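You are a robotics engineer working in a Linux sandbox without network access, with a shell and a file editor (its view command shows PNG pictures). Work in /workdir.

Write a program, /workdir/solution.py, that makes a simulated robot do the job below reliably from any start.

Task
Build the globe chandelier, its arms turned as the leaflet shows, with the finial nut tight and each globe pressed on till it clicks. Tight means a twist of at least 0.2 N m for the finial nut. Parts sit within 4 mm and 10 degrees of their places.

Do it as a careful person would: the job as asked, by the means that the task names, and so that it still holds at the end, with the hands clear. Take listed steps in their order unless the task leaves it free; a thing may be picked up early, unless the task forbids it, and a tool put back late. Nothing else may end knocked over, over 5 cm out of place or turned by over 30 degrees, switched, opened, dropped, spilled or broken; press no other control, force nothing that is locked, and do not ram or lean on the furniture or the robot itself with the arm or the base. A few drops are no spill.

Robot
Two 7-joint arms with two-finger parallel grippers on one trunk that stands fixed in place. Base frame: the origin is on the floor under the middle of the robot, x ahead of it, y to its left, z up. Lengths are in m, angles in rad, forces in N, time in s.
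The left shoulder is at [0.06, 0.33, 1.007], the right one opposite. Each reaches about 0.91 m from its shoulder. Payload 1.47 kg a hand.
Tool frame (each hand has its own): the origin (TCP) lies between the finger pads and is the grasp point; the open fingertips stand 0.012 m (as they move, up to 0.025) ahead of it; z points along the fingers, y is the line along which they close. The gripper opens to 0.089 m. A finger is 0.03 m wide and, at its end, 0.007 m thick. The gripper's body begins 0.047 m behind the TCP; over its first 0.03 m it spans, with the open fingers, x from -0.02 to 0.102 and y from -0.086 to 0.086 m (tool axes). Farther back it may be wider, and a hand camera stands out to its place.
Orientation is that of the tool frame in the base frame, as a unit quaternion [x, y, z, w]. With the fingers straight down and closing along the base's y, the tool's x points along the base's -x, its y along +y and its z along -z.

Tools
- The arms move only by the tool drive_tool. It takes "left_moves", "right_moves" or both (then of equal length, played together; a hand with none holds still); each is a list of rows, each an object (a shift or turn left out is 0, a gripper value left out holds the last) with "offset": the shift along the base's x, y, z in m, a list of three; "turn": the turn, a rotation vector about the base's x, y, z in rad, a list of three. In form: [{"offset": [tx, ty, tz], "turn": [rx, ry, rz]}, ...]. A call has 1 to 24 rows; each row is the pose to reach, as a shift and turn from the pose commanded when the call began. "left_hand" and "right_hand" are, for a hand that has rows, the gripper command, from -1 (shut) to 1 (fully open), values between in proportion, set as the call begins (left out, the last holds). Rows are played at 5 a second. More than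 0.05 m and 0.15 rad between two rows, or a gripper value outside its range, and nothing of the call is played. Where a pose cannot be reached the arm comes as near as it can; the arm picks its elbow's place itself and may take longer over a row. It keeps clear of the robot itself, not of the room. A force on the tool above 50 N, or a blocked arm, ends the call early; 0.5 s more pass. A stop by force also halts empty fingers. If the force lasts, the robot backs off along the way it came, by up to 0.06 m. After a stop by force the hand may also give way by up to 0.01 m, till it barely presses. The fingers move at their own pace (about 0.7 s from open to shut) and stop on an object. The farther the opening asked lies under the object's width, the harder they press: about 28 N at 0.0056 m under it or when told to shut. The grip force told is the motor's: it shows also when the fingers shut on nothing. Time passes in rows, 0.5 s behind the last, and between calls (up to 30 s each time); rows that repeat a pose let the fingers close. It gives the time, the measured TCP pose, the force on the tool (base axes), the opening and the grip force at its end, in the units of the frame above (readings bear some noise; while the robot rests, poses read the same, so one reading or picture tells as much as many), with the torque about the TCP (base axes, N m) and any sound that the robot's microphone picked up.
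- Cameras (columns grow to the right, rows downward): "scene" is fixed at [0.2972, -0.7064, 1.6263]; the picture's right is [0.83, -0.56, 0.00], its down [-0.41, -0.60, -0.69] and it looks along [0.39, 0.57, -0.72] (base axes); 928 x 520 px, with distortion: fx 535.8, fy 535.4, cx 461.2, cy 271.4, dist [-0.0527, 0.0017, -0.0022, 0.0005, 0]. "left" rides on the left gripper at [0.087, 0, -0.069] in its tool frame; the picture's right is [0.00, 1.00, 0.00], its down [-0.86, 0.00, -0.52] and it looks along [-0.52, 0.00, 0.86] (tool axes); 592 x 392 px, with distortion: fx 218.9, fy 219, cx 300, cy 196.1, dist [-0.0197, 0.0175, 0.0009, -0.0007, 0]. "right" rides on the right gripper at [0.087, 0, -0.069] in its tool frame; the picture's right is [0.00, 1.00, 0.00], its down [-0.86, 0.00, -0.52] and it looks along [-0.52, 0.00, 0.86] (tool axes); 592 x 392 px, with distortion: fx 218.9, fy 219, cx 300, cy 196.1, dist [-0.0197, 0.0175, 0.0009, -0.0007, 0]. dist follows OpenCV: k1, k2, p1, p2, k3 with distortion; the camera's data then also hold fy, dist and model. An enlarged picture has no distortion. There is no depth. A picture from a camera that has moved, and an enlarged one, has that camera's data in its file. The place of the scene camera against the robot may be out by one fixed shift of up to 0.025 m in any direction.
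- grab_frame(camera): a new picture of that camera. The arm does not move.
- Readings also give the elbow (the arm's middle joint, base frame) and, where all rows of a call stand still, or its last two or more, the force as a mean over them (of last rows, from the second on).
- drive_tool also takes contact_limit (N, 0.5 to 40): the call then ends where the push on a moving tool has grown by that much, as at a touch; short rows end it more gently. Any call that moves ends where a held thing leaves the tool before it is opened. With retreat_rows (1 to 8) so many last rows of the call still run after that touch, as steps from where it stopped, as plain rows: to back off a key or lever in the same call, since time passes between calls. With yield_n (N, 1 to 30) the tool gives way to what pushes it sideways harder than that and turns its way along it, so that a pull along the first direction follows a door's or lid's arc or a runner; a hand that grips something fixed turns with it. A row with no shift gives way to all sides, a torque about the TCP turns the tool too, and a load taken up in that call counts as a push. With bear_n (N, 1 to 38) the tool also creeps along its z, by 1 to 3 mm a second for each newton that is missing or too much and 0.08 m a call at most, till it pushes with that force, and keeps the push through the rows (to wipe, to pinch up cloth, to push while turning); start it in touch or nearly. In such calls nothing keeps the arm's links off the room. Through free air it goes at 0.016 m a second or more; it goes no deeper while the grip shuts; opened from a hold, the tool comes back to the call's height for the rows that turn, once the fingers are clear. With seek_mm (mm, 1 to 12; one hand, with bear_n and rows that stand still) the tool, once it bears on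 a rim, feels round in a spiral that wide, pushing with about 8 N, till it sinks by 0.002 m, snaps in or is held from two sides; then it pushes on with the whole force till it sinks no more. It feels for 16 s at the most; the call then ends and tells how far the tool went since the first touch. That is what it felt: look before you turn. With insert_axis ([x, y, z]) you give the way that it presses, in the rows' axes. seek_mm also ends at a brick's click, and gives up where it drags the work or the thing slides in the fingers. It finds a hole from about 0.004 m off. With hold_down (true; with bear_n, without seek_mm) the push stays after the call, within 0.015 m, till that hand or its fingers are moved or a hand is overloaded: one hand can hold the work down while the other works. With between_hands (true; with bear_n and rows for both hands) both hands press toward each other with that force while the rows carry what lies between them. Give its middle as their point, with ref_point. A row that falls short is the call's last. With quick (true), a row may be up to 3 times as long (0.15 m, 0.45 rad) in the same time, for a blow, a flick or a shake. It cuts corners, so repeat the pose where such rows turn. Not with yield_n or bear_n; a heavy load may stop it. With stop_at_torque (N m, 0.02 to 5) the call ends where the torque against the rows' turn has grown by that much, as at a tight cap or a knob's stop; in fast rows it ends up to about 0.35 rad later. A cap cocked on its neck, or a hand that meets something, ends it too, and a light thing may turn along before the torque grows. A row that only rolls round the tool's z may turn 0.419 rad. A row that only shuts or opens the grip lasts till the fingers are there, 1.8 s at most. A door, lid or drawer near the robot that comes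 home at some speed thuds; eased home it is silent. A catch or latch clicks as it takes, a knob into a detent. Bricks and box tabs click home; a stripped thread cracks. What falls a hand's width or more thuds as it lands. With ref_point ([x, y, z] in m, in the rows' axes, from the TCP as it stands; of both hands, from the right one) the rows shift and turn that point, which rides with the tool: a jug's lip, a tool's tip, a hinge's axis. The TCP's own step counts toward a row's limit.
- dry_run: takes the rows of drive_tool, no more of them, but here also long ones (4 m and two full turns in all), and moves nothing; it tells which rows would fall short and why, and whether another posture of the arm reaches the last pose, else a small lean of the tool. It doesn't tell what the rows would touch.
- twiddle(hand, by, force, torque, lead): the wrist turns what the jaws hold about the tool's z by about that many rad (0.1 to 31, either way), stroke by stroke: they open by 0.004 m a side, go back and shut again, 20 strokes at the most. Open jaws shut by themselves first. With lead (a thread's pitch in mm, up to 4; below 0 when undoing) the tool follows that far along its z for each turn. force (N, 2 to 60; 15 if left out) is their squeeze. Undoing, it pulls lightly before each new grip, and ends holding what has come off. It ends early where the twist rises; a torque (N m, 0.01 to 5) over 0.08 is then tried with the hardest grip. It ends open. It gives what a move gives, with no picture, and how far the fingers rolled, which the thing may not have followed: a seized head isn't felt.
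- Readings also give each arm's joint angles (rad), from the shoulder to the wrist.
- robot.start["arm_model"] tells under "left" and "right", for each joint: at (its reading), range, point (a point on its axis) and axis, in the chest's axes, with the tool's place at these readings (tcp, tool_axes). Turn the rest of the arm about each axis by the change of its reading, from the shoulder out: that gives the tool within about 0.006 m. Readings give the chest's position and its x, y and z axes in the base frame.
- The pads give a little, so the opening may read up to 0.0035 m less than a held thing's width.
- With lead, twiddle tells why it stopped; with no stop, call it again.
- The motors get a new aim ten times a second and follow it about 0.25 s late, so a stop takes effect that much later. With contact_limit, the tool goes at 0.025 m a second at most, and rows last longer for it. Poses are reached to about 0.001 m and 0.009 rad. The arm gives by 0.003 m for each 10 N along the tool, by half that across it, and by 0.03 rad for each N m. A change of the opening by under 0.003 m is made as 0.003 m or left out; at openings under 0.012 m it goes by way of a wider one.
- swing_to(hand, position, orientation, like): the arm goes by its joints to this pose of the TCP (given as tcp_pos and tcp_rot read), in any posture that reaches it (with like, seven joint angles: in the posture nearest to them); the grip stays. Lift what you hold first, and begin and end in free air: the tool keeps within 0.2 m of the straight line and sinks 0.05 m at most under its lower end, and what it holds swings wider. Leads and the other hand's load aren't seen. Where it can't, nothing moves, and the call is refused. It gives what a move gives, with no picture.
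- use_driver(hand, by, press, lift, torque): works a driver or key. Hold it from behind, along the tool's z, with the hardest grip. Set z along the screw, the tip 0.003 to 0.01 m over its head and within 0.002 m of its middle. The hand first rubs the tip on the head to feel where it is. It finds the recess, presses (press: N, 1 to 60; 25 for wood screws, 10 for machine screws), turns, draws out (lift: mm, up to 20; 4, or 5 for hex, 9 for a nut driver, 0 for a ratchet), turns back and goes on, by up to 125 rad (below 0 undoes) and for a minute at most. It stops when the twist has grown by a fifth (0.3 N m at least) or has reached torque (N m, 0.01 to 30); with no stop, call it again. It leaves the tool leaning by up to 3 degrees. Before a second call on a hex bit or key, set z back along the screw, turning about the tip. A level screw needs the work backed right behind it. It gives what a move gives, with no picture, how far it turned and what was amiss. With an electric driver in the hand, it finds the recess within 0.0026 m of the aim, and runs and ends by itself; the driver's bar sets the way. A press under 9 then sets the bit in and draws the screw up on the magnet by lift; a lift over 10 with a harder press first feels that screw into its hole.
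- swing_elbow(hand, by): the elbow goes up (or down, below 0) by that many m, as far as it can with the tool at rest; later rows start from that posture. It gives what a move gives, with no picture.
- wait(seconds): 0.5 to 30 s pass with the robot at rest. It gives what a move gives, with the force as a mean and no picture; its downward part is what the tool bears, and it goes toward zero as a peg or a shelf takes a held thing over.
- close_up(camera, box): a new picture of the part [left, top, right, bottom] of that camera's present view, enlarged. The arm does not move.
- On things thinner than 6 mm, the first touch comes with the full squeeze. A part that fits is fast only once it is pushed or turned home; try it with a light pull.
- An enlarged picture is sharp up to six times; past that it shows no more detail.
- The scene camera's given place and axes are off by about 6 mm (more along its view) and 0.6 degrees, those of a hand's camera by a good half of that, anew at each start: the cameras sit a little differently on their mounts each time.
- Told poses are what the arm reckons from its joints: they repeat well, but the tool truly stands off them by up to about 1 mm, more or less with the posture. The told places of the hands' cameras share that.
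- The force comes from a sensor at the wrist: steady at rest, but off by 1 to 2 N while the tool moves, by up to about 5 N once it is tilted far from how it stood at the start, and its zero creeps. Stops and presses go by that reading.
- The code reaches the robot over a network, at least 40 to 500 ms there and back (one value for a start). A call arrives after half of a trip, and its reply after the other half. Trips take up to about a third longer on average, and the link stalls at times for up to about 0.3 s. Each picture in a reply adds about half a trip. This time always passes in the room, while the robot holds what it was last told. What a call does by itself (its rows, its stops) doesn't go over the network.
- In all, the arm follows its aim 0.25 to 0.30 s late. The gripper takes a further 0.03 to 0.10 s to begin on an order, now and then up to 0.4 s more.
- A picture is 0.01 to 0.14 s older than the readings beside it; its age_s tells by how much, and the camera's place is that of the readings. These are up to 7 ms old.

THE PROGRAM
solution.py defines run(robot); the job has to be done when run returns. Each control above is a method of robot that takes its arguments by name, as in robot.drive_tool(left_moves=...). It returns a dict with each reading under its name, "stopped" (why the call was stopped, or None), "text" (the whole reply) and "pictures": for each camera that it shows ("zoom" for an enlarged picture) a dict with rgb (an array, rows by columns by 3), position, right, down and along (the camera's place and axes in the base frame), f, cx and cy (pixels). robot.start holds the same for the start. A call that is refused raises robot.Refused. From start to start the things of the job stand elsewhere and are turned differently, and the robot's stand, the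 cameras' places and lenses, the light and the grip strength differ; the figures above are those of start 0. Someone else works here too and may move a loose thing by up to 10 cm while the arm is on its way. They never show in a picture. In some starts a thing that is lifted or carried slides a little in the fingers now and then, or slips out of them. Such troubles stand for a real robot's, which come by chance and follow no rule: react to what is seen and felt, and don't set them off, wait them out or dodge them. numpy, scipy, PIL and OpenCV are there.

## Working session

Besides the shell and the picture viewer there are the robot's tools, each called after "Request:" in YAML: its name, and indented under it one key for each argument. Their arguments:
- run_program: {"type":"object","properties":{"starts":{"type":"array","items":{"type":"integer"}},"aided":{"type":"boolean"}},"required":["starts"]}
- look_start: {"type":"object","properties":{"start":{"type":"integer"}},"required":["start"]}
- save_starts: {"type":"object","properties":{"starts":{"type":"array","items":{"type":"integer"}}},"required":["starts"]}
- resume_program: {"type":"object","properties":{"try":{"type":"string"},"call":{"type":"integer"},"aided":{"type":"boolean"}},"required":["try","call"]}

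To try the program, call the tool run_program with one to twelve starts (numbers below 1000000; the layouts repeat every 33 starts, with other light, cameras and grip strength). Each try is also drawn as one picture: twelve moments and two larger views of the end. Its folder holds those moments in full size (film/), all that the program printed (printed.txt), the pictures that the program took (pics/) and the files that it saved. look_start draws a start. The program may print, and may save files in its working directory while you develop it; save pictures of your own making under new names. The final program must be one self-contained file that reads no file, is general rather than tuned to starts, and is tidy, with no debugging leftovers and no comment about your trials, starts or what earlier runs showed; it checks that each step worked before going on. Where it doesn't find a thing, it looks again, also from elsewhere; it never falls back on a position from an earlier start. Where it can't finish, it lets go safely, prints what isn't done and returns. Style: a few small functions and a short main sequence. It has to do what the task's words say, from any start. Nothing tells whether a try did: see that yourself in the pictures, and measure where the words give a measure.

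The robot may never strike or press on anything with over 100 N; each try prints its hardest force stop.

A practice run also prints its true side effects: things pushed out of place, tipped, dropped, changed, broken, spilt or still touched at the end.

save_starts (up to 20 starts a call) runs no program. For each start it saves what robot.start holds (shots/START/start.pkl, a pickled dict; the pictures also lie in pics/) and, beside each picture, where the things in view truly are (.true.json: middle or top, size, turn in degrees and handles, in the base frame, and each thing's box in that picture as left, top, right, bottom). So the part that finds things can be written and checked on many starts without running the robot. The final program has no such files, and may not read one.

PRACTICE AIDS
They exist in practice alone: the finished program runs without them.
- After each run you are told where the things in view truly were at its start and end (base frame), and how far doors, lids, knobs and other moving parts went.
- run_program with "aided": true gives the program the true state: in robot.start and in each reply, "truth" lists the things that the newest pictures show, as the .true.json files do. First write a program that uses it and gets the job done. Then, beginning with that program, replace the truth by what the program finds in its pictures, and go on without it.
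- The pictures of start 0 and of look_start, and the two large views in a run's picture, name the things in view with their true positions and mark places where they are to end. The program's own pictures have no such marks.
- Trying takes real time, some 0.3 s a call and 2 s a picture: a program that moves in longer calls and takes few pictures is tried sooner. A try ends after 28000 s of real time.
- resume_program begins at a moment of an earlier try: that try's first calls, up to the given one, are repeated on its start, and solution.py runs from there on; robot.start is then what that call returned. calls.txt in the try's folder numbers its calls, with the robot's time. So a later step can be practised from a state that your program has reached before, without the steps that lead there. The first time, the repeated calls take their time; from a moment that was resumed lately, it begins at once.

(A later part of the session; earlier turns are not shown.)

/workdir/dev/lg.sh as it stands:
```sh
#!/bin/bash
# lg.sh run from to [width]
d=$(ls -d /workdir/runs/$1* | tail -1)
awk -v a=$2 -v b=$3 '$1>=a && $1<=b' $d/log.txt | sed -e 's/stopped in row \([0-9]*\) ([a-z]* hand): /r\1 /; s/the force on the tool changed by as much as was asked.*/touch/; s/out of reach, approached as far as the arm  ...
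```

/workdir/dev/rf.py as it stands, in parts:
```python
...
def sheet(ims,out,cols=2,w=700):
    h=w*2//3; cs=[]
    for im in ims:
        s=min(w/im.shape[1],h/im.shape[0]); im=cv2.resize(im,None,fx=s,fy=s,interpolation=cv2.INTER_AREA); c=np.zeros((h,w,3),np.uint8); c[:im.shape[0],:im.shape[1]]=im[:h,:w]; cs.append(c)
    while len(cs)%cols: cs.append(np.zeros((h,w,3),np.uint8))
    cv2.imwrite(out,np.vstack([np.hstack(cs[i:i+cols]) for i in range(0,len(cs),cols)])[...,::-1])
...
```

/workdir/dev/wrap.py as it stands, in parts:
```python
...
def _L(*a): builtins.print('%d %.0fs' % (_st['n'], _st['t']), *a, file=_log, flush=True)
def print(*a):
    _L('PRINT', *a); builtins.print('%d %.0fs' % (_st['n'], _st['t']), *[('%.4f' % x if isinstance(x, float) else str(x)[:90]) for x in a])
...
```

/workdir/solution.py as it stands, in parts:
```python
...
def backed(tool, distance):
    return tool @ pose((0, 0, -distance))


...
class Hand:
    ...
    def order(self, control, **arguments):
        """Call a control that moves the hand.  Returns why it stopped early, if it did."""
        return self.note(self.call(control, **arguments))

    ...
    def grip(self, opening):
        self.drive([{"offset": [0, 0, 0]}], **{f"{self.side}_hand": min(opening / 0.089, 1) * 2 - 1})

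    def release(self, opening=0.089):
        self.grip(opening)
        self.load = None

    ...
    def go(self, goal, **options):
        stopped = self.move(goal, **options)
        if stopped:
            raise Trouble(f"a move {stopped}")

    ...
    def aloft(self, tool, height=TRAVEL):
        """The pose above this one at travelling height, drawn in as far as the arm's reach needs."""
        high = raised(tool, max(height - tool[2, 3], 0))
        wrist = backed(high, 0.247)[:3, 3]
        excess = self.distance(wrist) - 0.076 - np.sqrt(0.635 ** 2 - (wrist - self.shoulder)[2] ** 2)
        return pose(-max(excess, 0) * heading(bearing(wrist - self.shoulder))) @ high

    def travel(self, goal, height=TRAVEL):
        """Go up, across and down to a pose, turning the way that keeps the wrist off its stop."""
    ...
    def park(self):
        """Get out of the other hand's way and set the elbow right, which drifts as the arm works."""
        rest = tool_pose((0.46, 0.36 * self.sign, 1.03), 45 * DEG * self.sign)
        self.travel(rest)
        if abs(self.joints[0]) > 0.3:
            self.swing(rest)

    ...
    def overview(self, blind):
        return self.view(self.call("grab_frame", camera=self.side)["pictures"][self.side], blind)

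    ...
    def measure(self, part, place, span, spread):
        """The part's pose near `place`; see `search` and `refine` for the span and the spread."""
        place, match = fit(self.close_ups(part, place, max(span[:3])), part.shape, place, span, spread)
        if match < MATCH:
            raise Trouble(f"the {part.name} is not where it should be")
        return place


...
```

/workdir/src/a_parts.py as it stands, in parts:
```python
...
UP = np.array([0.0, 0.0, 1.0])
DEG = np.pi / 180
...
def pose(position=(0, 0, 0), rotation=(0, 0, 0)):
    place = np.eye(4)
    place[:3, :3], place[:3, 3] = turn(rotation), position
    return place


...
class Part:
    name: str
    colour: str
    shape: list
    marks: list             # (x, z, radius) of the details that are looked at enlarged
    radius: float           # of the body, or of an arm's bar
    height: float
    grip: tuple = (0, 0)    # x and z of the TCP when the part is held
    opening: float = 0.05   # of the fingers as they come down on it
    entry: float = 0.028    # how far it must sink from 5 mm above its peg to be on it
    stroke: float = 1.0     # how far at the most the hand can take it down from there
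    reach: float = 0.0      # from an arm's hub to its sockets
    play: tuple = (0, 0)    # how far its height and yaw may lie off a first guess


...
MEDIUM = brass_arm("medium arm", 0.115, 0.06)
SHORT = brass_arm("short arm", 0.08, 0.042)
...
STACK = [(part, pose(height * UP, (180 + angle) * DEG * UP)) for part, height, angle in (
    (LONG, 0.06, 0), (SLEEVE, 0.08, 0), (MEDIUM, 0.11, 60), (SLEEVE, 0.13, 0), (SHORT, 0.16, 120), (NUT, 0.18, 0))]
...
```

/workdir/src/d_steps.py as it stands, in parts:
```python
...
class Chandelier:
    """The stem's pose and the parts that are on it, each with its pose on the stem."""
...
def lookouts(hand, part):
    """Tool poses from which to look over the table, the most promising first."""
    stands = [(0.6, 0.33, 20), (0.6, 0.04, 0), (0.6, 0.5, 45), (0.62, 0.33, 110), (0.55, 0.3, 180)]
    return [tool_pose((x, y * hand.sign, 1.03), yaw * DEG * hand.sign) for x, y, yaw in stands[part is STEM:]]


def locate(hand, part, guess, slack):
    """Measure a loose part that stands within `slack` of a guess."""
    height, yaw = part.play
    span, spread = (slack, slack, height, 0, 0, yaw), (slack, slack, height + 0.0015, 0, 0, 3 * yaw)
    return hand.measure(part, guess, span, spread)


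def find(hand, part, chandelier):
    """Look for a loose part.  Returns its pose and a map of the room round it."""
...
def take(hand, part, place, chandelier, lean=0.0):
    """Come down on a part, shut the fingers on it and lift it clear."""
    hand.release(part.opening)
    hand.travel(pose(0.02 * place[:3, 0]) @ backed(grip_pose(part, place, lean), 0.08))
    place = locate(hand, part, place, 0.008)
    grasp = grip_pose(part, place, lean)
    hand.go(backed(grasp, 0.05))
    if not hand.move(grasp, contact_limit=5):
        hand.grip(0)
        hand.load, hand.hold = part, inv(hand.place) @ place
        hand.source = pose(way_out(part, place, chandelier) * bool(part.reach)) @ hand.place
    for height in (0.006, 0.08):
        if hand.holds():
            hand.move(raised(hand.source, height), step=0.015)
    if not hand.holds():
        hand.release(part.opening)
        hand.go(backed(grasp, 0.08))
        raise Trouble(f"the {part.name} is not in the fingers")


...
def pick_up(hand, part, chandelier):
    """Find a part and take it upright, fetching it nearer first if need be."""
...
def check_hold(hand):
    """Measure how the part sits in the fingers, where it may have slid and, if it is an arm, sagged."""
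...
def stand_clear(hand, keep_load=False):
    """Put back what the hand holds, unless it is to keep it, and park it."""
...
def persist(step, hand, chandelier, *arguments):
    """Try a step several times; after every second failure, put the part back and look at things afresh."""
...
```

```bash
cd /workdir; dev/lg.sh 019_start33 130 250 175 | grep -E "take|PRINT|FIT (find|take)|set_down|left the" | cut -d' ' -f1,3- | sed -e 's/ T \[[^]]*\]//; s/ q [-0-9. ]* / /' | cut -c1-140
```

```text
130 l travel<take [0.6875 0.4202 0.8499] y7 l0.3 F [-0.2,0.1,0.1] g 0.0361 
132 FIT take medium arm [131,132] (0.7261 0.4253 0.7422 y6.8 r0.0 p-0.0) q0.91 d [-0.7 0.2 0.2] truth [0.728,0.425] z0.740 y7 t0
133 l take<pick_up [0.6664 0.4188 0.8206] y7 l0.3 F [-0.3,0.0,0.3] g 0.0361 
134 l take<pick_up [0.6672 0.4177 0.7691] y7 l0.2 F [-0.1,0.0,0.1] g 0.0361 
135 l grip<take [0.6669 0.4176 0.7697] y7 l0.3 F [-0.3,-0.1,-0.1] g 0.0122 
136 l take<pick_up [0.6662 0.4179 0.7746] y7 l0.4 F [-0.4,0.1,-2.1] g 0.0122 
137 l take<pick_up [0.6662 0.4176 0.8494] y7 l0.3 F [-0.4,-0.2,-2.5] g 0.0122 
139 l travel<look_past_load [0.646 0.2243 1.0157] y-5 l0.4 F [-0.1,-0.1,-0.2] g 0.0 STOP r6 the held thing left the tool; the commanded
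139 PRINT Trying again: a move r6 the held thing left the tool; the commanded pose is now the measured one.
147 FIT find medium arm [146,147] (0.7180 0.2655 0.7419 y0.4 r0.0 p-0.0) q0.87 d [-8. -0.5 1.9] truth [0.719,0.266] z0.740 y1 t0
149 l travel<take [0.6782 0.2652 1.0151] y0 l0.2 F [0.0,-0.3,-0.3] g 0.0357 
150 l travel<take [0.6773 0.2649 0.8489] y0 l0.3 F [-0.2,0.2,-0.2] g 0.0357 
152 FIT take medium arm [151,152] (0.7180 0.2659 0.7424 y0.5 r0.0 p-0.0) q0.91 d [0. 0.4 0.4] truth [0.719,0.266] z0.740 y1 t0
153 l take<pick_up [0.6581 0.266 0.8196] y0 l0.2 F [-0.2,0.1,0.0] g 0.0357 
154 l take<pick_up [0.6582 0.2654 0.7841] y0 l0.4 F [-0.2,0.4,0.5] g 0.0353 STOP r2 touch
156 l take<pick_up [0.6575 0.2659 0.8492] y1 l0.4 F [-0.3,0.1,-0.2] g 0.0357 
156 PRINT Trying again: the medium arm is not in the fingers.
168 FIT find medium arm [167,168] (0.7179 0.2655 0.7425 y0.5 r0.0 p-0.0) q0.86 d [-8.1 1.5 2.5] truth [0.719,0.266] z0.740 y1 t0
170 l travel<take [0.6782 0.2649 1.0149] y1 l0.5 F [-0.2,0.5,0.0] g 0.0357 
171 l travel<take [0.6784 0.2648 0.8507] y1 l0.1 F [-0.1,0.2,0.1] g 0.0357 
173 FIT take medium arm [172,173] (0.7177 0.2660 0.7422 y0.5 r0.0 p-0.0) q0.91 d [-0.2 0.4 -0.3] truth [0.719,0.266] z0.740 y1 t0
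174 l take<pick_up [0.6573 0.2649 0.82 ] y1 l0.1 F [-0.4,0.2,-0.2] g 0.0357 
175 l take<pick_up [0.6581 0.2655 0.7834] y0 l0.3 F [-0.4,0.3,-0.2] g 0.0357 STOP r2 touch
177 l take<pick_up [0.6565 0.2654 0.8491] y0 l0.3 F [-0.3,0.2,-1.0] g 0.0357 
177 PRINT Trying again: the medium arm is not in the fingers.
184 FIT find medium arm [183,184] (0.7176 0.2653 0.7422 y0.4 r0.0 p-0.0) q0.88 d [-8.4 1.3 2.2] truth [0.719,0.266] z0.740 y1 t0
186 l travel<take [0.6782 0.265 1.0146] y0 l0.1 F [0.0,0.3,-0.6] g 0.0361 
187 l travel<take [0.678 0.2651 0.8501] y0 l0.1 F [-0.1,0.3,0.1] g 0.0361 
189 FIT take medium arm [188,189] (0.7175 0.2659 0.7422 y0.4 r0.0 p-0.0) q0.90 d [-0.1 0.6 0. ] truth [0.719,0.266] z0.740 y1 t0
190 l take<pick_up [0.6585 0.2656 0.8197] y0 l0.0 F [-0.1,0.4,-0.2] g 0.0361 
191 l take<pick_up [0.657 0.2657 0.7815] y1 l0.3 F [-0.2,0.5,-1.0] g 0.0361 STOP r2 touch
193 l take<pick_up [0.6564 0.2659 0.849 ] y0 l0.0 F [-0.3,0.6,-0.6] g 0.0361 
193 PRINT Trying again: the medium arm is not in the fingers.
205 FIT find medium arm [204,205] (0.7179 0.2653 0.7421 y0.5 r0.0 p-0.0) q0.87 d [-8.1 1.3 2.1] truth [0.719,0.266] z0.740 y1 t0
207 l travel<take [0.6779 0.2654 1.0149] y0 l0.3 F [-0.2,0.3,-0.2] g 0.0365 
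208 l travel<take [0.6786 0.2651 0.8501] y0 l0.3 F [-0.5,0.6,0.1] g 0.0365 
210 FIT take medium arm [209,210] (0.7176 0.2660 0.7421 y0.5 r0.0 p-0.0) q0.90 d [-0.3 0.6 0. ] truth [0.719,0.266] z0.740 y1 t0
211 l take<pick_up [0.658 0.2653 0.8192] y0 l0.3 F [-0.2,0.4,-0.1] g 0.0365 
212 l take<pick_up [0.6576 0.2646 0.7749] y0 l0.1 F [-0.3,0.5,-0.4] g 0.0365 STOP r2 touch
214 l take<pick_up [0.6573 0.2659 0.8501] y1 l0.4 F [-0.4,0.3,-0.3] g 0.0365 
214 PRINT Trying again: the medium arm is not in the fingers.
221 FIT find medium arm [220,221] (0.7179 0.2658 0.7423 y0.5 r0.0 p-0.0) q0.88 d [-8.1 -0.2 2.3] truth [0.719,0.266] z0.740 y1 t0
223 l travel<take [0.6781 0.2662 1.0155] y0 l0.3 F [-0.3,0.5,-0.6] g 0.0361 
224 l travel<take [0.678 0.2654 0.8499] y0 l0.3 F [-0.3,0.5,-0.4] g 0.0361 
226 FIT take medium arm [225,226] (0.7178 0.2659 0.7421 y0.5 r0.0 p-0.0) q0.90 d [-0.1 0.1 -0.1] truth [0.719,0.266] z0.740 y1 t0
227 l take<pick_up [0.658 0.2654 0.8196] y0 l0.3 F [-0.4,0.4,-0.2] g 0.0361 
228 l take<pick_up [0.6575 0.265 0.7738] y0 l0.2 F [-0.4,0.5,-0.1] g 0.0361 STOP r2 touch
230 l take<pick_up [0.6576 0.2654 0.8495] y0 l0.2 F [-0.5,0.6,-0.4] g 0.0361 
230 PRINT Trying again: the medium arm is not in the fingers.
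243 FIT find medium arm [242,243] (0.7178 0.2655 0.7423 y0.4 r0.0 p-0.0) q0.87 d [-8.2 1.5 2.3] truth [0.719,0.266] z0.740 y1 t0
245 l travel<take [0.6779 0.2655 1.0156] y0 l0.4 F [-0.2,0.5,0.5] g 0.0357 
246 l travel<take [0.6782 0.2653 0.8502] y0 l0.5 F [-0.6,0.7,0.1] g 0.0357 
248 FIT take medium arm [247,248] (0.7176 0.2661 0.7424 y0.5 r0.0 p-0.0) q0.91 d [-0.2 0.6 0.1] truth [0.719,0.266] z0.740 y1 t0
249 l take<pick_up [0.6577 0.2651 0.8202] y0 l0.5 F [-0.3,0.6,0.0] g 0.0357 
250 l take<pick_up [0.6577 0.2657 0.7691] y0 l0.3 F [-0.4,0.5,0.1] g 0.0357 
```

```bash
cd /workdir && grep -n "passed its limit" runs/019_start48/log.txt | cut -c1-330; python dev/margins.py 019 | cut -c1-170
```

```text
488:503 943s   r press_globe<press_single [ 0.512  -0.0977  0.9989] y-7 l0.4 F [-1.3, -0.4, 0.3] T [0.08, -0.14, 0.03] g 0.0 q 0.1 0.1 -2.5 STOP stopped in row 1 (right hand): the force on the tool passed its limit at 50 N (the readings are from after the stop); the commande {'heard': 'snap', 'stops so far': '1, the hardest at 5
33 click 16 14 20 19 16 18 | pull 0.1/-10.4N | rolled 34 | maxF 15 {'thud:travel': 1} OOR 0
42 click 16 16 19 19 17 18 | pull 0.0/-7.4N | rolled 34 | maxF 15 {} OOR 0
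43 click 17 16 20 19 16 18 | pull 0.1/-6.6N | rolled 36 | maxF 15 {} OOR 2
44 click 16 18 19 19 19 18 | pull 0.0/-8.1N | rolled 36 | maxF 15 {} OOR 0
45 click 17 19 18 18 19 16 | pull 0.3/-6.2N | rolled 34 | maxF 15 {} OOR 0
46 click 16 19 18 18 15 17 | pull 0.1/-6.7N | rolled 35 | maxF 16 {} OOR 0
48 click 18 19 16 18 15 18 | pull 0.2/-6.5N | rolled 40 | maxF 12 {} OOR 0
49 click 15 17 18 19 18 18 | pull 0.0/-8.0N | rolled 34 | maxF 9 {'thud:travel': 1} OOR 0
50 click 18 19 20 18 19 19 | pull 0.0/-6.0N | rolled 34 | maxF 16 {} OOR 0
51 click 17 20 19 19 16 20 | pull 0.0/-5.7N | rolled 34 | maxF 15 {} OOR 0
52 click 17 19 20 19 17 18 | pull 0.2/-8.7N | rolled 42 | maxF 15 {} OOR 0
67 click 16 19 20 18 18 20 | pull 0.1/-6.7N | rolled 38 | maxF 13 {} OOR 0
bring_stem stem              n 24 med 0.84 low 0.62(43:13)
check_hold finial nut        n 12 med 0.94 low 
check_hold globe             n 72 med 1.00 low 
check_hold long arm          n 12 med 0.86 low 
check_hold medium arm        n 20 med 0.79 low 
check_hold short arm         n 12 med 0.82 low 
check_hold sleeve            n 25 med 1.00 low 
find finial nut              n 18 med 1.00 low 
find globe                   n 93 med 1.00 low 0.27(52:307) 0.27(52:393) 0.28(42:392) 0.28(42:450) 0.28(52:335)
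find long arm                n 18 med 0.90 low 0.06(43:65) 0.14(51:67) 0.30(42:67) 0.32(43:67) 0.33(46:67)
find medium arm              n 18 med 0.92 low 
find short arm               n 14 med 0.90 low 
find sleeve                  n 26 med 0.99 low 
find stem                    n 12 med 0.93 low 
seen_on_seat finial nut      n 12 med 0.93 low 
seen_on_seat globe           n 72 med 1.00 low 
seen_on_seat long arm        n 12 med 0.64 low 0.60(67:90) 0.61(33:95) 0.62(42:96) 0.62(48:91) 0.63(45:92)
seen_on_seat medium arm      n 12 med 0.72 low 0.69(42:184) 0.69(45:155)
seen_on_seat short arm       n 12 med 0.88 low 
seen_on_seat sleeve          n 24 med 0.81 low 
sight socket                 n 72 med 0.97 low 
sight stem                   n 72 med 0.88 low 
survey stem                  n  3 med 0.93 low 
take finial nut              n 18 med 1.00 low 
take globe                   n 72 med 1.00 low 
take long arm                n 12 med 0.91 low 
take medium arm              n 18 med 0.91 low 
take short arm               n 14 med 0.89 low 
take sleeve                  n 26 med 0.99 low 
touch_globe globe            n 72 med 1.00 low 
```

```bash
cd /workdir && ls runs/019_start33/pics | sed -n 38,52p | tr '\n' ' '; python - <<'EOF'
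import glob,cv2,numpy as np
fs=sorted(glob.glob('/workdir/runs/019_start33/pics/*.png'))
print(len(fs))
EOF
sed -n 1,30p dev/rf.py
```

```text
061_zoom.png 062_zoom.json 062_zoom.png 065_zoom.json 065_zoom.png 066_zoom.json 066_zoom.png 068_zoom.json 068_zoom.png 069_zoom.json 069_zoom.png 072_zoom.json 072_zoom.png 073_zoom.json 073_zoom.png 169
# records of a run: recs(run) yields dicts with views rebuilt from the saved pictures
from vt import *
import os
def picmap(d):
    calls=[int(l.split()[0]) for l in open(d+'/calls.txt') if l.split()[-1] in ('grab_frame','close_up')]
    files=sorted(f for f in glob.glob(d+'/pics/*.png') if not os.path.basename(f).startswith('000'))
    files.sort(key=lambda f:int(os.path.basename(f).split('_')[0]))
    return dict(zip(calls,files))
def recs(run,want=lambda r:True):
    d='/workdir/runs/'+run; pm=picmap(d); f=open(d+'/fits.pkl','rb')
    while True:
        try: r=pickle.load(f)
        except (EOFError,pickle.UnpicklingError): return
        o=dict(kind=r[0],name=r[2],ids=[p['id'] for p,_,_ in r[1]],rest=r[3:],run=run)
        if not want(o) or any(i not in pm for i in o['ids']): continue
        vs=[]
        for p,fix,h in r[1]:
            p=dict(p); p['rgb']=cv2.imread(pm[p['id']])[...,::-1].copy(); v=View(p,fix); v.hidden=cv2.imdecode(h,0); vs.append(v)
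        o['views']=vs; yield o
def sheet(ims,out,cols=2,w=700):
    h=w*2//3; cs=[]
    for im in ims:
        s=min(w/im.shape[1],h/im.shape[0]); im=cv2.resize(im,None,fx=s,fy=s,interpolation=cv2.INTER_AREA); c=np.zeros((h,w,3),np.uint8); c[:im.shape[0],:im.shape[1]]=im[:h,:w]; cs.append(c)
    while len(cs)%cols: cs.append(np.zeros((h,w,3),np.uint8))
    cv2.imwrite(out,np.vstack([np.hstack(cs[i:i+cols]) for i in range(0,len(cs),cols)])[...,::-1])
if __name__=='__main__':
    # rf.py run id id ... -> /tmp/o.png
    ids=set(map(int,sys.argv[2:])); ims=[]
    for r in recs(sys.argv[1],lambda r:ids&set(r['ids'])):
        for v in r['views']:
```

```bash
cd /workdir/dev && python rf.py 019_start33 145 151 247 2>&1 | tail -3; cd ..; grep -E "SPOT medium" runs/019_start33/log.txt | head -3; grep -E "FIT (find|take) short" runs/019_start33/log.txt | cut -c1-170
```

```text
125 203s SPOT medium arm ['0.736 0.426 6', '0.834 0.438 9', '0.648 0.238 6', '0.710 0.246 6']
145 233s SPOT medium arm ['0.726 0.266 0', '0.650 0.228 -3']
166 264s SPOT medium arm ['0.726 0.264 0', '0.666 0.226 -3', '0.834 0.268 0']
305 472s FIT find short arm [304, 305] (0.6780 0.2243 0.7417 y-1.8 r0.0 p-0.0) q0.89  d [-8.1  1.8  1.7] truth [0.68, 0.224] z0.740 y-2 t0
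310 481s FIT take short arm [309, 310] (0.6781 0.2245 0.7424 y-1.9 r0.0 p-0.0) q0.89  d [0.1 0.2 0.7] truth [0.68, 0.224] z0.740 y-2 t0
```

View /tmp/o.png

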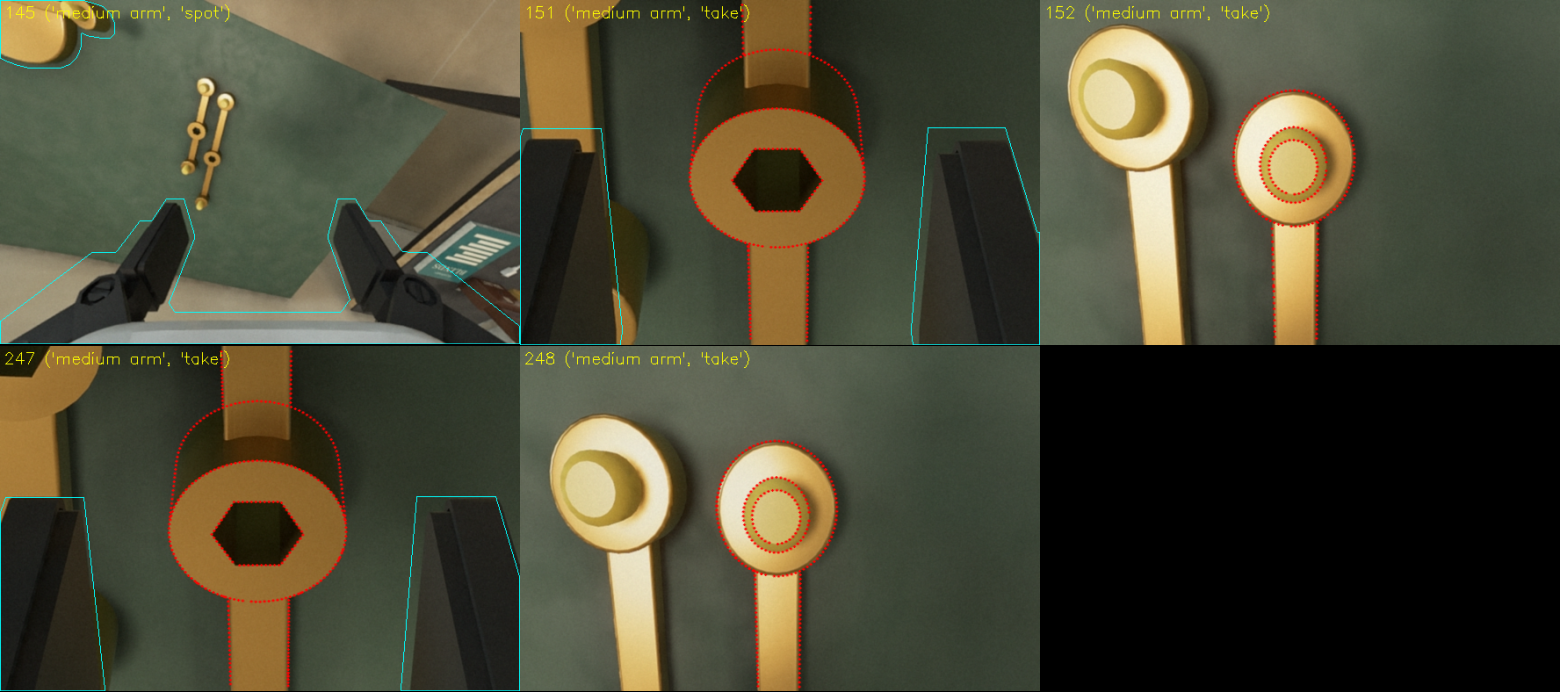

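```bash
cd /workdir && cp -r src dev/src_019 && python - <<'EOF'
def sub(p, pairs):
    s = open(p).read()
    for a, b in pairs:
        assert s.count(a) == 1, (p, a, s.count(a))
        s = s.replace(a, b)
    open(p, 'w').write(s)
sub('src/d_steps.py', [
('''    span, spread = (slack, slack, height, 0, 0, yaw), (slack, slack, height + 0.0015, 0, 0, 3 * yaw)
    return hand.measure(part, guess, span, spread)
''', '''    span = (slack, slack, height, 0, 0, yaw)
    try:
        return hand.measure(part, guess, span, (slack, slack, height + 0.0015, 0, 0, 3 * yaw))
    except Trouble:
        if not part.reach:
            raise
    return hand.measure(part, guess, span, (slack, slack, 0.015, 8 * DEG, 8 * DEG, 3 * yaw))     # it may lie askew
'''),
('''    hand.go(backed(grasp, 0.05))
''', '''    hand.grip(2 * part.radius + 0.011)
    hand.go(backed(grasp, 0.05))
'''),
])
sub('src/a_parts.py', [("# of the fingers as they come down on it", "# of the fingers as they hover over it or let it go")])
EOF
cat > dev/e9.py <<'EOF'


# ---- experiment: drop the medium arm on or near the short one and take it again
def run(robot):
    left, right, chandelier = Hand(robot, "left"), Hand(robot, "right"), Chandelier()
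    for hand in (right, left):
        hand.park()
    persist(bring_stem, left, chandelier)
    persist(calibrate, left, chandelier)
    persist(mount, left, chandelier, *STACK[0])
    rng = np.random.default_rng(int(robot.start['pictures']['left']['rgb'].sum()))
    for k in range(6):
        try:
            short = find(left, SHORT, chandelier)[0]
        except Trouble:
            _L('EXP short lost'); return
        for attempt in range(3):
            try:
                pick_up(left, MEDIUM, chandelier); left.travel(left.aloft(left.place)); check_hold(left); _L('EXP taken', k, attempt); break
            except Trouble as t:
                _L('EXP failed', k, attempt, t)
                with suppress(Trouble): stand_clear(left)
        else:
            left.travel(lookouts(left, MEDIUM)[0]); left.overview([])
            _L('EXP truth', [(t['name'], t['centre'], t['yaw'], t['tilt']) for t in _st['truth'] if 'arm' in t['name']]); return
        at = short[:3, 3] + (rng.uniform(-.04, .04), rng.uniform(-.03, .03), 0); at[0] = np.clip(at[0], .62, .74); at[1] = np.clip(at[1], .2, .4)
        left.travel(left.aloft(pose(at, rng.uniform(-30, 30) * DEG * UP) @ inv(left.hold)))
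        left.release(); left.order('wait', seconds=1)
        left.travel(lookouts(left, MEDIUM)[0]); left.overview([])
        _L('EXP dropped', k, [(t['name'][:5], t['centre'], t['yaw'], t['tilt']) for t in _st['truth'] if 'arm' in t['name'] and 'long' not in t['name']])
EOF
cat src/*.py dev/e9.py dev/wrap.py > solution.py && python -m py_compile solution.py && echo ok
```

```text
ok
```

Request:
run_program:
  starts: [0,1,4,7,8,9,11,17]
  aided: true

```text
start 0: the program ran to its end; ended at 293 s after 187 calls; force stops 0; side effects: none; picture: runs/020_start0/film.png
truly, at the start (base frame, m): chandelier stem middle [0.739, 0.041, 0.835], turned -73.0 degrees; long brass arm middle [0.69, 0.315, 0.76], turned -2.0 degrees; spacer sleeve middle [0.576, -0.455, 0.755], turned -101.0 degrees; medium brass arm middle [0.728, 0.425, 0.76], turned 7.0 degrees; spacer sleeve middle [0.71, -0.396, 0.755], turned -92.0 degrees; short brass arm middle [0.673, 0.242, 0.76], turned 8.0 degrees; opal globe middle [0.569, -0.25, 0.775], turned -90.0 degrees; opal globe middle [0.654, -0.25, 0.775], turned -90.0 degrees; opal globe middle [0.739, -0.25, 0.775], turned -90.0 degrees; opal globe middle [0.569, -0.335, 0.775], turned -90.0 degrees; opal globe middle [0.654, -0.335, 0.775], turned -90.0 degrees; opal globe middle [0.739, -0.335, 0.775], turned -90.0 degrees; finial nut middle [0.758, -0.461, 0.753], turned -103.0 degrees
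truly, at the end (base frame, m): chandelier stem middle [0.573, -0.05, 0.835], turned -80.0 degrees; long brass arm middle [0.573, -0.05, 0.821], turned -80.0 degrees; spacer sleeve middle [0.576, -0.455, 0.755], turned -101.0 degrees; medium brass arm middle [0.647, 0.279, 0.757], turned 13.0 degrees; spacer sleeve middle [0.71, -0.396, 0.755], turned -92.0 degrees; short brass arm middle [0.672, 0.242, 0.76], turned 8.0 degrees; opal globe middle [0.569, -0.25, 0.775], turned -90.0 degrees; opal globe middle [0.654, -0.25, 0.775], turned -90.0 degrees; opal globe middle [0.739, -0.25, 0.775], turned -90.0 degrees; opal globe middle [0.569, -0.335, 0.775], turned -90.0 degrees; opal globe middle [0.654, -0.335, 0.775], turned -90.0 degrees; opal globe middle [0.739, -0.335, 0.775], turned -90.0 degrees; finial nut middle [0.758, -0.461, 0.753], turned -103.0 degrees

start 1: the program ran to its end; ended at 281 s after 166 calls; force stops 0; side effects: none; picture: runs/020_start1/film.png
truly, at the start (base frame, m): chandelier stem middle [0.674, -0.006, 0.835], turned -57.0 degrees; long brass arm middle [0.706, 0.303, 0.76], turned -5.0 degrees; spacer sleeve middle [0.586, -0.406, 0.755], turned -86.0 degrees; medium brass arm middle [0.686, 0.415, 0.76], turned -11.0 degrees; spacer sleeve middle [0.651, -0.431, 0.755], turned -60.0 degrees; short brass arm middle [0.696, 0.204, 0.76], turned -3.0 degrees; opal globe middle [0.569, -0.25, 0.775], turned -90.0 degrees; opal globe middle [0.654, -0.25, 0.775], turned -90.0 degrees; opal globe middle [0.739, -0.25, 0.775], turned -90.0 degrees; opal globe middle [0.569, -0.335, 0.775], turned -90.0 degrees; opal globe middle [0.654, -0.335, 0.775], turned -90.0 degrees; opal globe middle [0.739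, -0.337, 0.775], turned -87.0 degrees; finial nut middle [0.726, -0.423, 0.753], turned -87.0 degrees
truly, at the end (base frame, m): chandelier stem middle [0.57, -0.05, 0.835], turned -20.0 degrees; long brass arm middle [0.57, -0.05, 0.821], turned -80.0 degrees; spacer sleeve middle [0.586, -0.406, 0.755], turned -86.0 degrees; medium brass arm middle [0.657, 0.204, 0.768], turned -23.0 degrees; spacer sleeve middle [0.651, -0.431, 0.755], turned -60.0 degrees; short brass arm middle [0.693, 0.197, 0.76], turned 4.0 degrees; opal globe middle [0.569, -0.25, 0.775], turned -90.0 degrees; opal globe middle [0.654, -0.25, 0.775], turned -90.0 degrees; opal globe middle [0.739, -0.25, 0.775], turned -90.0 degrees; opal globe middle [0.569, -0.335, 0.775], turned -90.0 degrees; opal globe middle [0.654, -0.335, 0.775], turned -90.0 degrees; opal globe middle [0.739, -0.337, 0.775], turned -87.0 degrees; finial nut middle [0.726, -0.423, 0.753], turned -87.0 degrees

start 4: the program ran to its end; ended at 273 s after 231 calls; force stops 0; side effects: none; picture: runs/020_start4/film.png
truly, at the start (base frame, m): chandelier stem middle [0.694, 0.026, 0.835], turned -72.0 degrees; long brass arm middle [0.752, 0.324, 0.76], turned -1.0 degrees; spacer sleeve middle [0.571, -0.409, 0.755], turned -77.0 degrees; medium brass arm middle [0.656, 0.418, 0.76], turned 16.0 degrees; spacer sleeve middle [0.645, -0.401, 0.755], turned -95.0 degrees; short brass arm middle [0.763, 0.199, 0.76], turned 14.0 degrees; opal globe middle [0.569, -0.25, 0.775], turned -90.0 degrees; opal globe middle [0.654, -0.249, 0.775], turned -97.0 degrees; opal globe middle [0.739, -0.25, 0.775], turned -90.0 degrees; opal globe middle [0.569, -0.335, 0.775], turned -90.0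 degrees; opal globe middle [0.654, -0.335, 0.775], turned -90.0 degrees; opal globe middle [0.739, -0.335, 0.775], turned -90.0 degrees; finial nut middle [0.727, -0.427, 0.753], turned -67.0 degrees
truly, at the end (base frame, m): chandelier stem middle [0.58, -0.049, 0.835], turned -80.0 degrees; long brass arm middle [0.581, -0.049, 0.821], turned -80.0 degrees; spacer sleeve middle [0.571, -0.409, 0.755], turned -77.0 degrees; medium brass arm middle [0.72, 0.204, 0.777], turned -9.0 degrees; spacer sleeve middle [0.645, -0.401, 0.755], turned -95.0 degrees; short brass arm middle [0.763, 0.199, 0.76], turned 14.0 degrees; opal globe middle [0.569, -0.25, 0.775], turned -90.0 degrees; opal globe middle [0.654, -0.249, 0.775], turned -97.0 degrees; opal globe middle [0.739, -0.25, 0.775], turned -90.0 degrees; opal globe middle [0.569, -0.335, 0.775], turned -90.0 degrees; opal globe middle [0.654, -0.335, 0.775], turned -90.0 degrees; opal globe middle [0.739, -0.335, 0.775], turned -90.0 degrees; finial nut middle [0.727, -0.427, 0.753], turned -67.0 degrees

start 7: the program ran to its end; ended at 247 s after 166 calls; force stops 0; side effects: none; picture: runs/020_start7/film.png
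truly, at the start (base frame, m): chandelier stem middle [0.7, 0.038, 0.835], turned -102.0 degrees; long brass arm middle [0.697, 0.312, 0.76], turned 4.0 degrees; spacer sleeve middle [0.582, -0.442, 0.755], turned -81.0 degrees; medium brass arm middle [0.661, 0.413, 0.76], turned -12.0 degrees; spacer sleeve middle [0.665, -0.412, 0.755], turned -59.0 degrees; short brass arm middle [0.707, 0.227, 0.76], turned 12.0 degrees; opal globe middle [0.569, -0.25, 0.775], turned -90.0 degrees; opal globe middle [0.654, -0.25, 0.775], turned -90.0 degrees; opal globe middle [0.739, -0.25, 0.775], turned -90.0 degrees; opal globe middle [0.569, -0.335, 0.775], turned -90.0 degrees; opal globe middle [0.654, -0.335, 0.775], turned -90.0 degrees; opal globe middle [0.739, -0.335, 0.775], turned -90.0 degrees; finial nut middle [0.738, -0.427, 0.753], turned -117.0 degrees
truly, at the end (base frame, m): chandelier stem middle [0.569, -0.05, 0.835], turned -79.0 degrees; long brass arm middle [0.569, -0.05, 0.821], turned -79.0 degrees; spacer sleeve middle [0.582, -0.442, 0.755], turned -81.0 degrees; medium brass arm middle [0.67, 0.122, 0.757], turned -20.0 degrees; spacer sleeve middle [0.665, -0.412, 0.755], turned -59.0 degrees; short brass arm middle [0.709, 0.229, 0.76], turned 12.0 degrees; opal globe middle [0.569, -0.25, 0.775], turned -90.0 degrees; opal globe middle [0.654, -0.25, 0.775], turned -90.0 degrees; opal globe middle [0.739, -0.25, 0.775], turned -90.0 degrees; opal globe middle [0.569, -0.335, 0.775], turned -90.0 degrees; opal globe middle [0.654, -0.335, 0.775], turned -90.0 degrees; opal globe middle [0.739, -0.335, 0.775], turned -90.0 degrees; finial nut middle [0.738, -0.427, 0.753], turned -117.0 degrees

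start 8: the program ran to its end; ended at 352 s after 299 calls; force stops 0; side effects: none; picture: runs/020_start8/film.png
truly, at the start (base frame, m): chandelier stem middle [0.749, 0.024, 0.835], turned -99.0 degrees; long brass arm middle [0.69, 0.315, 0.76], turned -2.0 degrees; spacer sleeve middle [0.574, -0.417, 0.755], turned -75.0 degrees; medium brass arm middle [0.721, 0.409, 0.76], turned 6.0 degrees; spacer sleeve middle [0.665, -0.438, 0.755], turned -115.0 degrees; short brass arm middle [0.735, 0.211, 0.76], turned 20.0 degrees; opal globe middle [0.569, -0.25, 0.775], turned -90.0 degrees; opal globe middle [0.654, -0.25, 0.775], turned -90.0 degrees; opal globe middle [0.739, -0.25, 0.775], turned -90.0 degrees; opal globe middle [0.569, -0.335, 0.775], turned -90.0 degrees; opal globe middle [0.654, -0.335, 0.775], turned -90.0 degrees; opal globe middle [0.739, -0.335, 0.775], turned -90.0 degrees; finial nut middle [0.737, -0.427, 0.753], turned -53.0 degrees
truly, at the end (base frame, m): chandelier stem middle [0.57, -0.049, 0.835], turned -79.0 degrees; long brass arm middle [0.57, -0.049, 0.821], turned -79.0 degrees; spacer sleeve middle [0.574, -0.417, 0.755], turned -75.0 degrees; medium brass arm middle [0.749, 0.258, 0.761], turned -20.0 degrees; spacer sleeve middle [0.665, -0.438, 0.755], turned -115.0 degrees; short brass arm middle [0.738, 0.217, 0.76], turned 26.0 degrees; opal globe middle [0.569, -0.25, 0.775], turned -90.0 degrees; opal globe middle [0.654, -0.25, 0.775], turned -90.0 degrees; opal globe middle [0.739, -0.25, 0.775], turned -90.0 degrees; opal globe middle [0.569, -0.335, 0.775], turned -90.0 degrees; opal globe middle [0.654, -0.335, 0.775], turned -90.0 degrees; opal globe middle [0.739,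 -0.335, 0.775], turned -90.0 degrees; finial nut middle [0.737, -0.427, 0.753], turned -53.0 degrees

start 9: the program ran to its end; ended at 238 s after 156 calls; force stops 0; side effects: none; picture: runs/020_start9/film.png
truly, at the start (base frame, m): chandelier stem middle [0.682, 0.025, 0.835], turned -83.0 degrees; long brass arm middle [0.699, 0.305, 0.76], turned 5.0 degrees; spacer sleeve middle [0.567, -0.441, 0.755], turned -61.0 degrees; medium brass arm middle [0.641, 0.409, 0.76], turned 3.0 degrees; spacer sleeve middle [0.715, -0.439, 0.755], turned -66.0 degrees; short brass arm middle [0.734, 0.228, 0.76], turned 4.0 degrees; opal globe middle [0.569, -0.25, 0.775], turned -90.0 degrees; opal globe middle [0.654, -0.25, 0.775], turned -90.0 degrees; opal globe middle [0.739, -0.25, 0.775], turned -90.0 degrees; opal globe middle [0.569, -0.335, 0.775], turned -90.0 degrees; opal globe middle [0.654, -0.335, 0.775], turned -90.0 degrees; opal globe middle [0.739, -0.335, 0.775], turned -90.0 degrees; finial nut middle [0.77, -0.443, 0.753], turned -79.0 degrees
truly, at the end (base frame, m): chandelier stem middle [0.564, -0.053, 0.835], turned -80.0 degrees; long brass arm middle [0.564, -0.053, 0.821], turned -80.0 degrees; spacer sleeve middle [0.567, -0.441, 0.755], turned -61.0 degrees; medium brass arm middle [0.745, 0.25, 0.779], turned 33.0 degrees; spacer sleeve middle [0.715, -0.439, 0.755], turned -66.0 degrees; short brass arm middle [0.734, 0.229, 0.76], turned 4.0 degrees; opal globe middle [0.569, -0.25, 0.775], turned -90.0 degrees; opal globe middle [0.654, -0.25, 0.775], turned -90.0 degrees; opal globe middle [0.739, -0.25, 0.775], turned -90.0 degrees; opal globe middle [0.569, -0.335, 0.775], turned -90.0 degrees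; opal globe middle [0.654, -0.335, 0.775], turned -90.0 degrees; opal globe middle [0.739, -0.335, 0.775], turned -90.0 degrees; finial nut middle [0.77, -0.443, 0.753], turned -79.0 degrees

start 11: the program ran to its end; ended at 237 s after 190 calls; force stops 0; side effects: none; picture: runs/020_start11/film.png
truly, at the start (base frame, m): chandelier stem middle [0.731, 0.024, 0.835], turned -114.0 degrees; long brass arm middle [0.664, 0.327, 0.76], turned 1.0 degrees; spacer sleeve middle [0.562, -0.464, 0.755], turned -70.0 degrees; medium brass arm middle [0.676, 0.395, 0.76], turned -3.0 degrees; spacer sleeve middle [0.771, -0.405, 0.755], turned -84.0 degrees; short brass arm middle [0.707, 0.209, 0.76], turned 13.0 degrees; opal globe middle [0.569, -0.25, 0.775], turned -90.0 degrees; opal globe middle [0.654, -0.25, 0.775], turned -90.0 degrees; opal globe middle [0.739, -0.25, 0.775], turned -90.0 degrees; opal globe middle [0.569, -0.335, 0.775], turned -90.0 degrees; opal globe middle [0.654, -0.335, 0.775], turned -90.0 degrees; opal globe middle [0.739, -0.335, 0.775], turned -90.0 degrees; finial nut middle [0.695, -0.407, 0.753], turned -88.0 degrees
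truly, at the end (base frame, m): chandelier stem middle [0.568, -0.051, 0.835], turned -81.0 degrees; long brass arm middle [0.568, -0.051, 0.821], turned -81.0 degrees; spacer sleeve middle [0.562, -0.464, 0.755], turned -70.0 degrees; medium brass arm middle [0.665, 0.198, 0.763], turned 0.0 degrees; spacer sleeve middle [0.771, -0.405, 0.755], turned -84.0 degrees; short brass arm middle [0.708, 0.2, 0.76], turned 28.0 degrees; opal globe middle [0.569, -0.25, 0.775], turned -90.0 degrees; opal globe middle [0.654, -0.25, 0.775], turned -90.0 degrees; opal globe middle [0.739, -0.25, 0.775], turned -90.0 degrees; opal globe middle [0.569, -0.335, 0.775], turned -90.0 degrees; opal globe middle [0.654, -0.335, 0.775], turned -90.0 degrees; opal globe middle [0.739, -0.335, 0.775], turned -90.0 degrees; finial nut middle [0.695, -0.407, 0.753], turned -88.0 degrees

start 17: the program crashed; ended at 179 s after 110 calls; force stops 0; side effects: none; picture: runs/020_start17/film.png
truly, at the start (base frame, m): chandelier stem middle [0.711, -0.037, 0.835], turned -96.0 degrees; long brass arm middle [0.709, 0.313, 0.76], turned -5.0 degrees; spacer sleeve middle [0.585, -0.429, 0.755], turned -95.0 degrees; medium brass arm middle [0.641, 0.418, 0.76], turned 13.0 degrees; spacer sleeve middle [0.702, -0.409, 0.755], turned -94.0 degrees; short brass arm middle [0.68, 0.228, 0.76], turned 8.0 degrees; opal globe middle [0.569, -0.25, 0.775], turned -90.0 degrees; opal globe middle [0.654, -0.25, 0.775], turned -90.0 degrees; opal globe middle [0.739, -0.25, 0.775], turned -90.0 degrees; opal globe middle [0.569, -0.335, 0.775], turned -90.0 degrees; opal globe middle [0.654, -0.335, 0.775], turned -90.0 degrees; opal globe middle [0.739, -0.335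, 0.775], turned -90.0 degrees; finial nut middle [0.7, -0.457, 0.753], turned -105.0 degrees
truly, at the end (base frame, m): chandelier stem middle [0.573, -0.053, 0.835], turned -80.0 degrees; long brass arm middle [0.573, -0.053, 0.821], turned -80.0 degrees; spacer sleeve middle [0.585, -0.429, 0.755], turned -95.0 degrees; medium brass arm middle [0.66, 0.332, 0.76], turned 2.0 degrees; spacer sleeve middle [0.702, -0.409, 0.755], turned -94.0 degrees; short brass arm middle [0.68, 0.228, 0.76], turned 8.0 degrees; opal globe middle [0.569, -0.25, 0.775], turned -90.0 degrees; opal globe middle [0.654, -0.25, 0.775], turned -90.0 degrees; opal globe middle [0.739, -0.25, 0.775], turned -90.0 degrees; opal globe middle [0.569, -0.335, 0.775], turned -90.0 degrees; opal globe middle [0.654, -0.335, 0.775], turned -90.0 degrees; opal globe middle [0.739, -0.335, 0.775], turned -90.0 degrees; finial nut middle [0.7, -0.457, 0.753], turned -105.0 degrees
Traceback (most recent call last):
  File "solution.py", line 1069, in run
    try: _run(_Proxy(robot))
         ~~~~^^^^^^^^^^^^^^^
  File "solution.py", line 1009, in run
    left.travel(left.aloft(pose(at, rng.uniform(-30, 30) * DEG * UP) @ inv(left.hold)))
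    ~~~~~~~~~~~^^^^^^^^^^^^^^^^^^^^^^^^^^^^^^^^^^^^^^^^^^^^^^^^^^^^^^^^^^^^^^^^^^^^^^^^
  File "solution.py", line 478, in travel
    self.go(over, spin=short + 2 * np.pi * round((self.sign * (then - now) - short) / (2 * np.pi)))
    ~~~~~~~^^^^^^^^^^^^^^^^^^^^^^^^^^^^^^^^^^^^^^^^^^^^^^^^^^^^^^^^^^^^^^^^^^^^^^^^^^^^^^^^^^^^^^^^
  File "solution.py", line 452, in go
    raise Trouble(f"a move {stopped}")
<run_path>.Trouble: a move stopped in row 4 (left hand): the held thing left the tool; the commanded pose is now the measured one
```

```bash
cd /workdir && for s in 0 1 4 7 8 9 11; do echo "== $s"; grep -E "EXP (dropped|taken|failed|short)" runs/020_start$s/log.txt | cut -d' ' -f1,4- | sed "s/'//g; s/the medium arm is //" | cut -c1-150; done
cd dev; python - <<'EOF'
from rf import *
ims=[]
for s in (0,1,4,7,8,9,11):
    fs=sorted(glob.glob('/workdir/runs/020_start%d/pics/*_left.png'%s),key=lambda f:int(os.path.basename(f).split('_')[0]))
    im=cv2.imread(fs[-1])[...,::-1]
    b=cv2.GaussianBlur(((im[...,0].astype(int)-im[...,2])>70).astype('f'),(0,0),15); b[:, :140]=0; b[260:]=0
    y,x=np.unravel_index(b.argmax(),b.shape); x=int(np.clip(x,120,470)); y=int(np.clip(y,85,300))
    c=np.ascontiguousarray(cv2.resize(im[y-85:y+85,x-120:x+120],None,fx=2,fy=2,interpolation=cv2.INTER_CUBIC)); cv2.putText(c,str(s),(5,20),0,.7,(255,255,0),2); ims.append(c)
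sheet(ims,'/tmp/o.png',4,400)
EOF
```

```text
== 0
100 taken 0 0
105 dropped 0 [(mediu, [0.647, 0.279, 0.757], 13.0, 90), (short, [0.672, 0.242, 0.76], 8.0, 0)]
130 failed 1 0 not where it should be
155 failed 1 1 not where it should be
183 failed 1 2 not where it should be
== 1
104 taken 0 0
110 dropped 0 [(mediu, [0.657, 0.204, 0.768], -23.0, 77), (short, [0.693, 0.197, 0.76], 4.0, 0)]
126 failed 1 0 not where it should be
143 failed 1 1 not where it should be
160 failed 1 2 not where it should be
== 4
105 taken 0 0
110 dropped 0 [(mediu, [0.72, 0.204, 0.777], -9.0, 8), (short, [0.763, 0.199, 0.76], 14.0, 0)]
147 failed 1 0 not where it should be
187 failed 1 1 not where it should be
227 failed 1 2 not where it should be
== 7
112 taken 0 0
118 dropped 0 [(mediu, [0.67, 0.122, 0.757], -20.0, 90), (short, [0.709, 0.229, 0.76], 12.0, 0)]
133 failed 1 0 not where it should be
147 failed 1 1 not where it should be
162 failed 1 2 not where it should be
== 8
104 failed 0 0 a move stopped in row 4 (left hand): the held thing left the tool; the commanded pose is now the measured one
127 taken 0 1
132 dropped 0 [(mediu, [0.749, 0.258, 0.761], -20.0, 180), (short, [0.738, 0.217, 0.76], 26.0, 0)]
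188 failed 1 0 not where it should be
240 failed 1 1 not where it should be
293 failed 1 2 not where it should be
== 9
103 taken 0 0
108 dropped 0 [(mediu, [0.745, 0.25, 0.779], 33.0, 10), (short, [0.734, 0.229, 0.76], 4.0, 0)]
123 failed 1 0 not where it should be
138 failed 1 1 not where it should be
152 failed 1 2 not where it should be
== 11
105 taken 0 0
110 dropped 0 [(mediu, [0.665, 0.198, 0.763], 0.0, 90), (short, [0.708, 0.2, 0.76], 28.0, 0)]
137 failed 1 0 not where it should be
162 failed 1 1 not where it should be
186 failed 1 2 not where it should be
```

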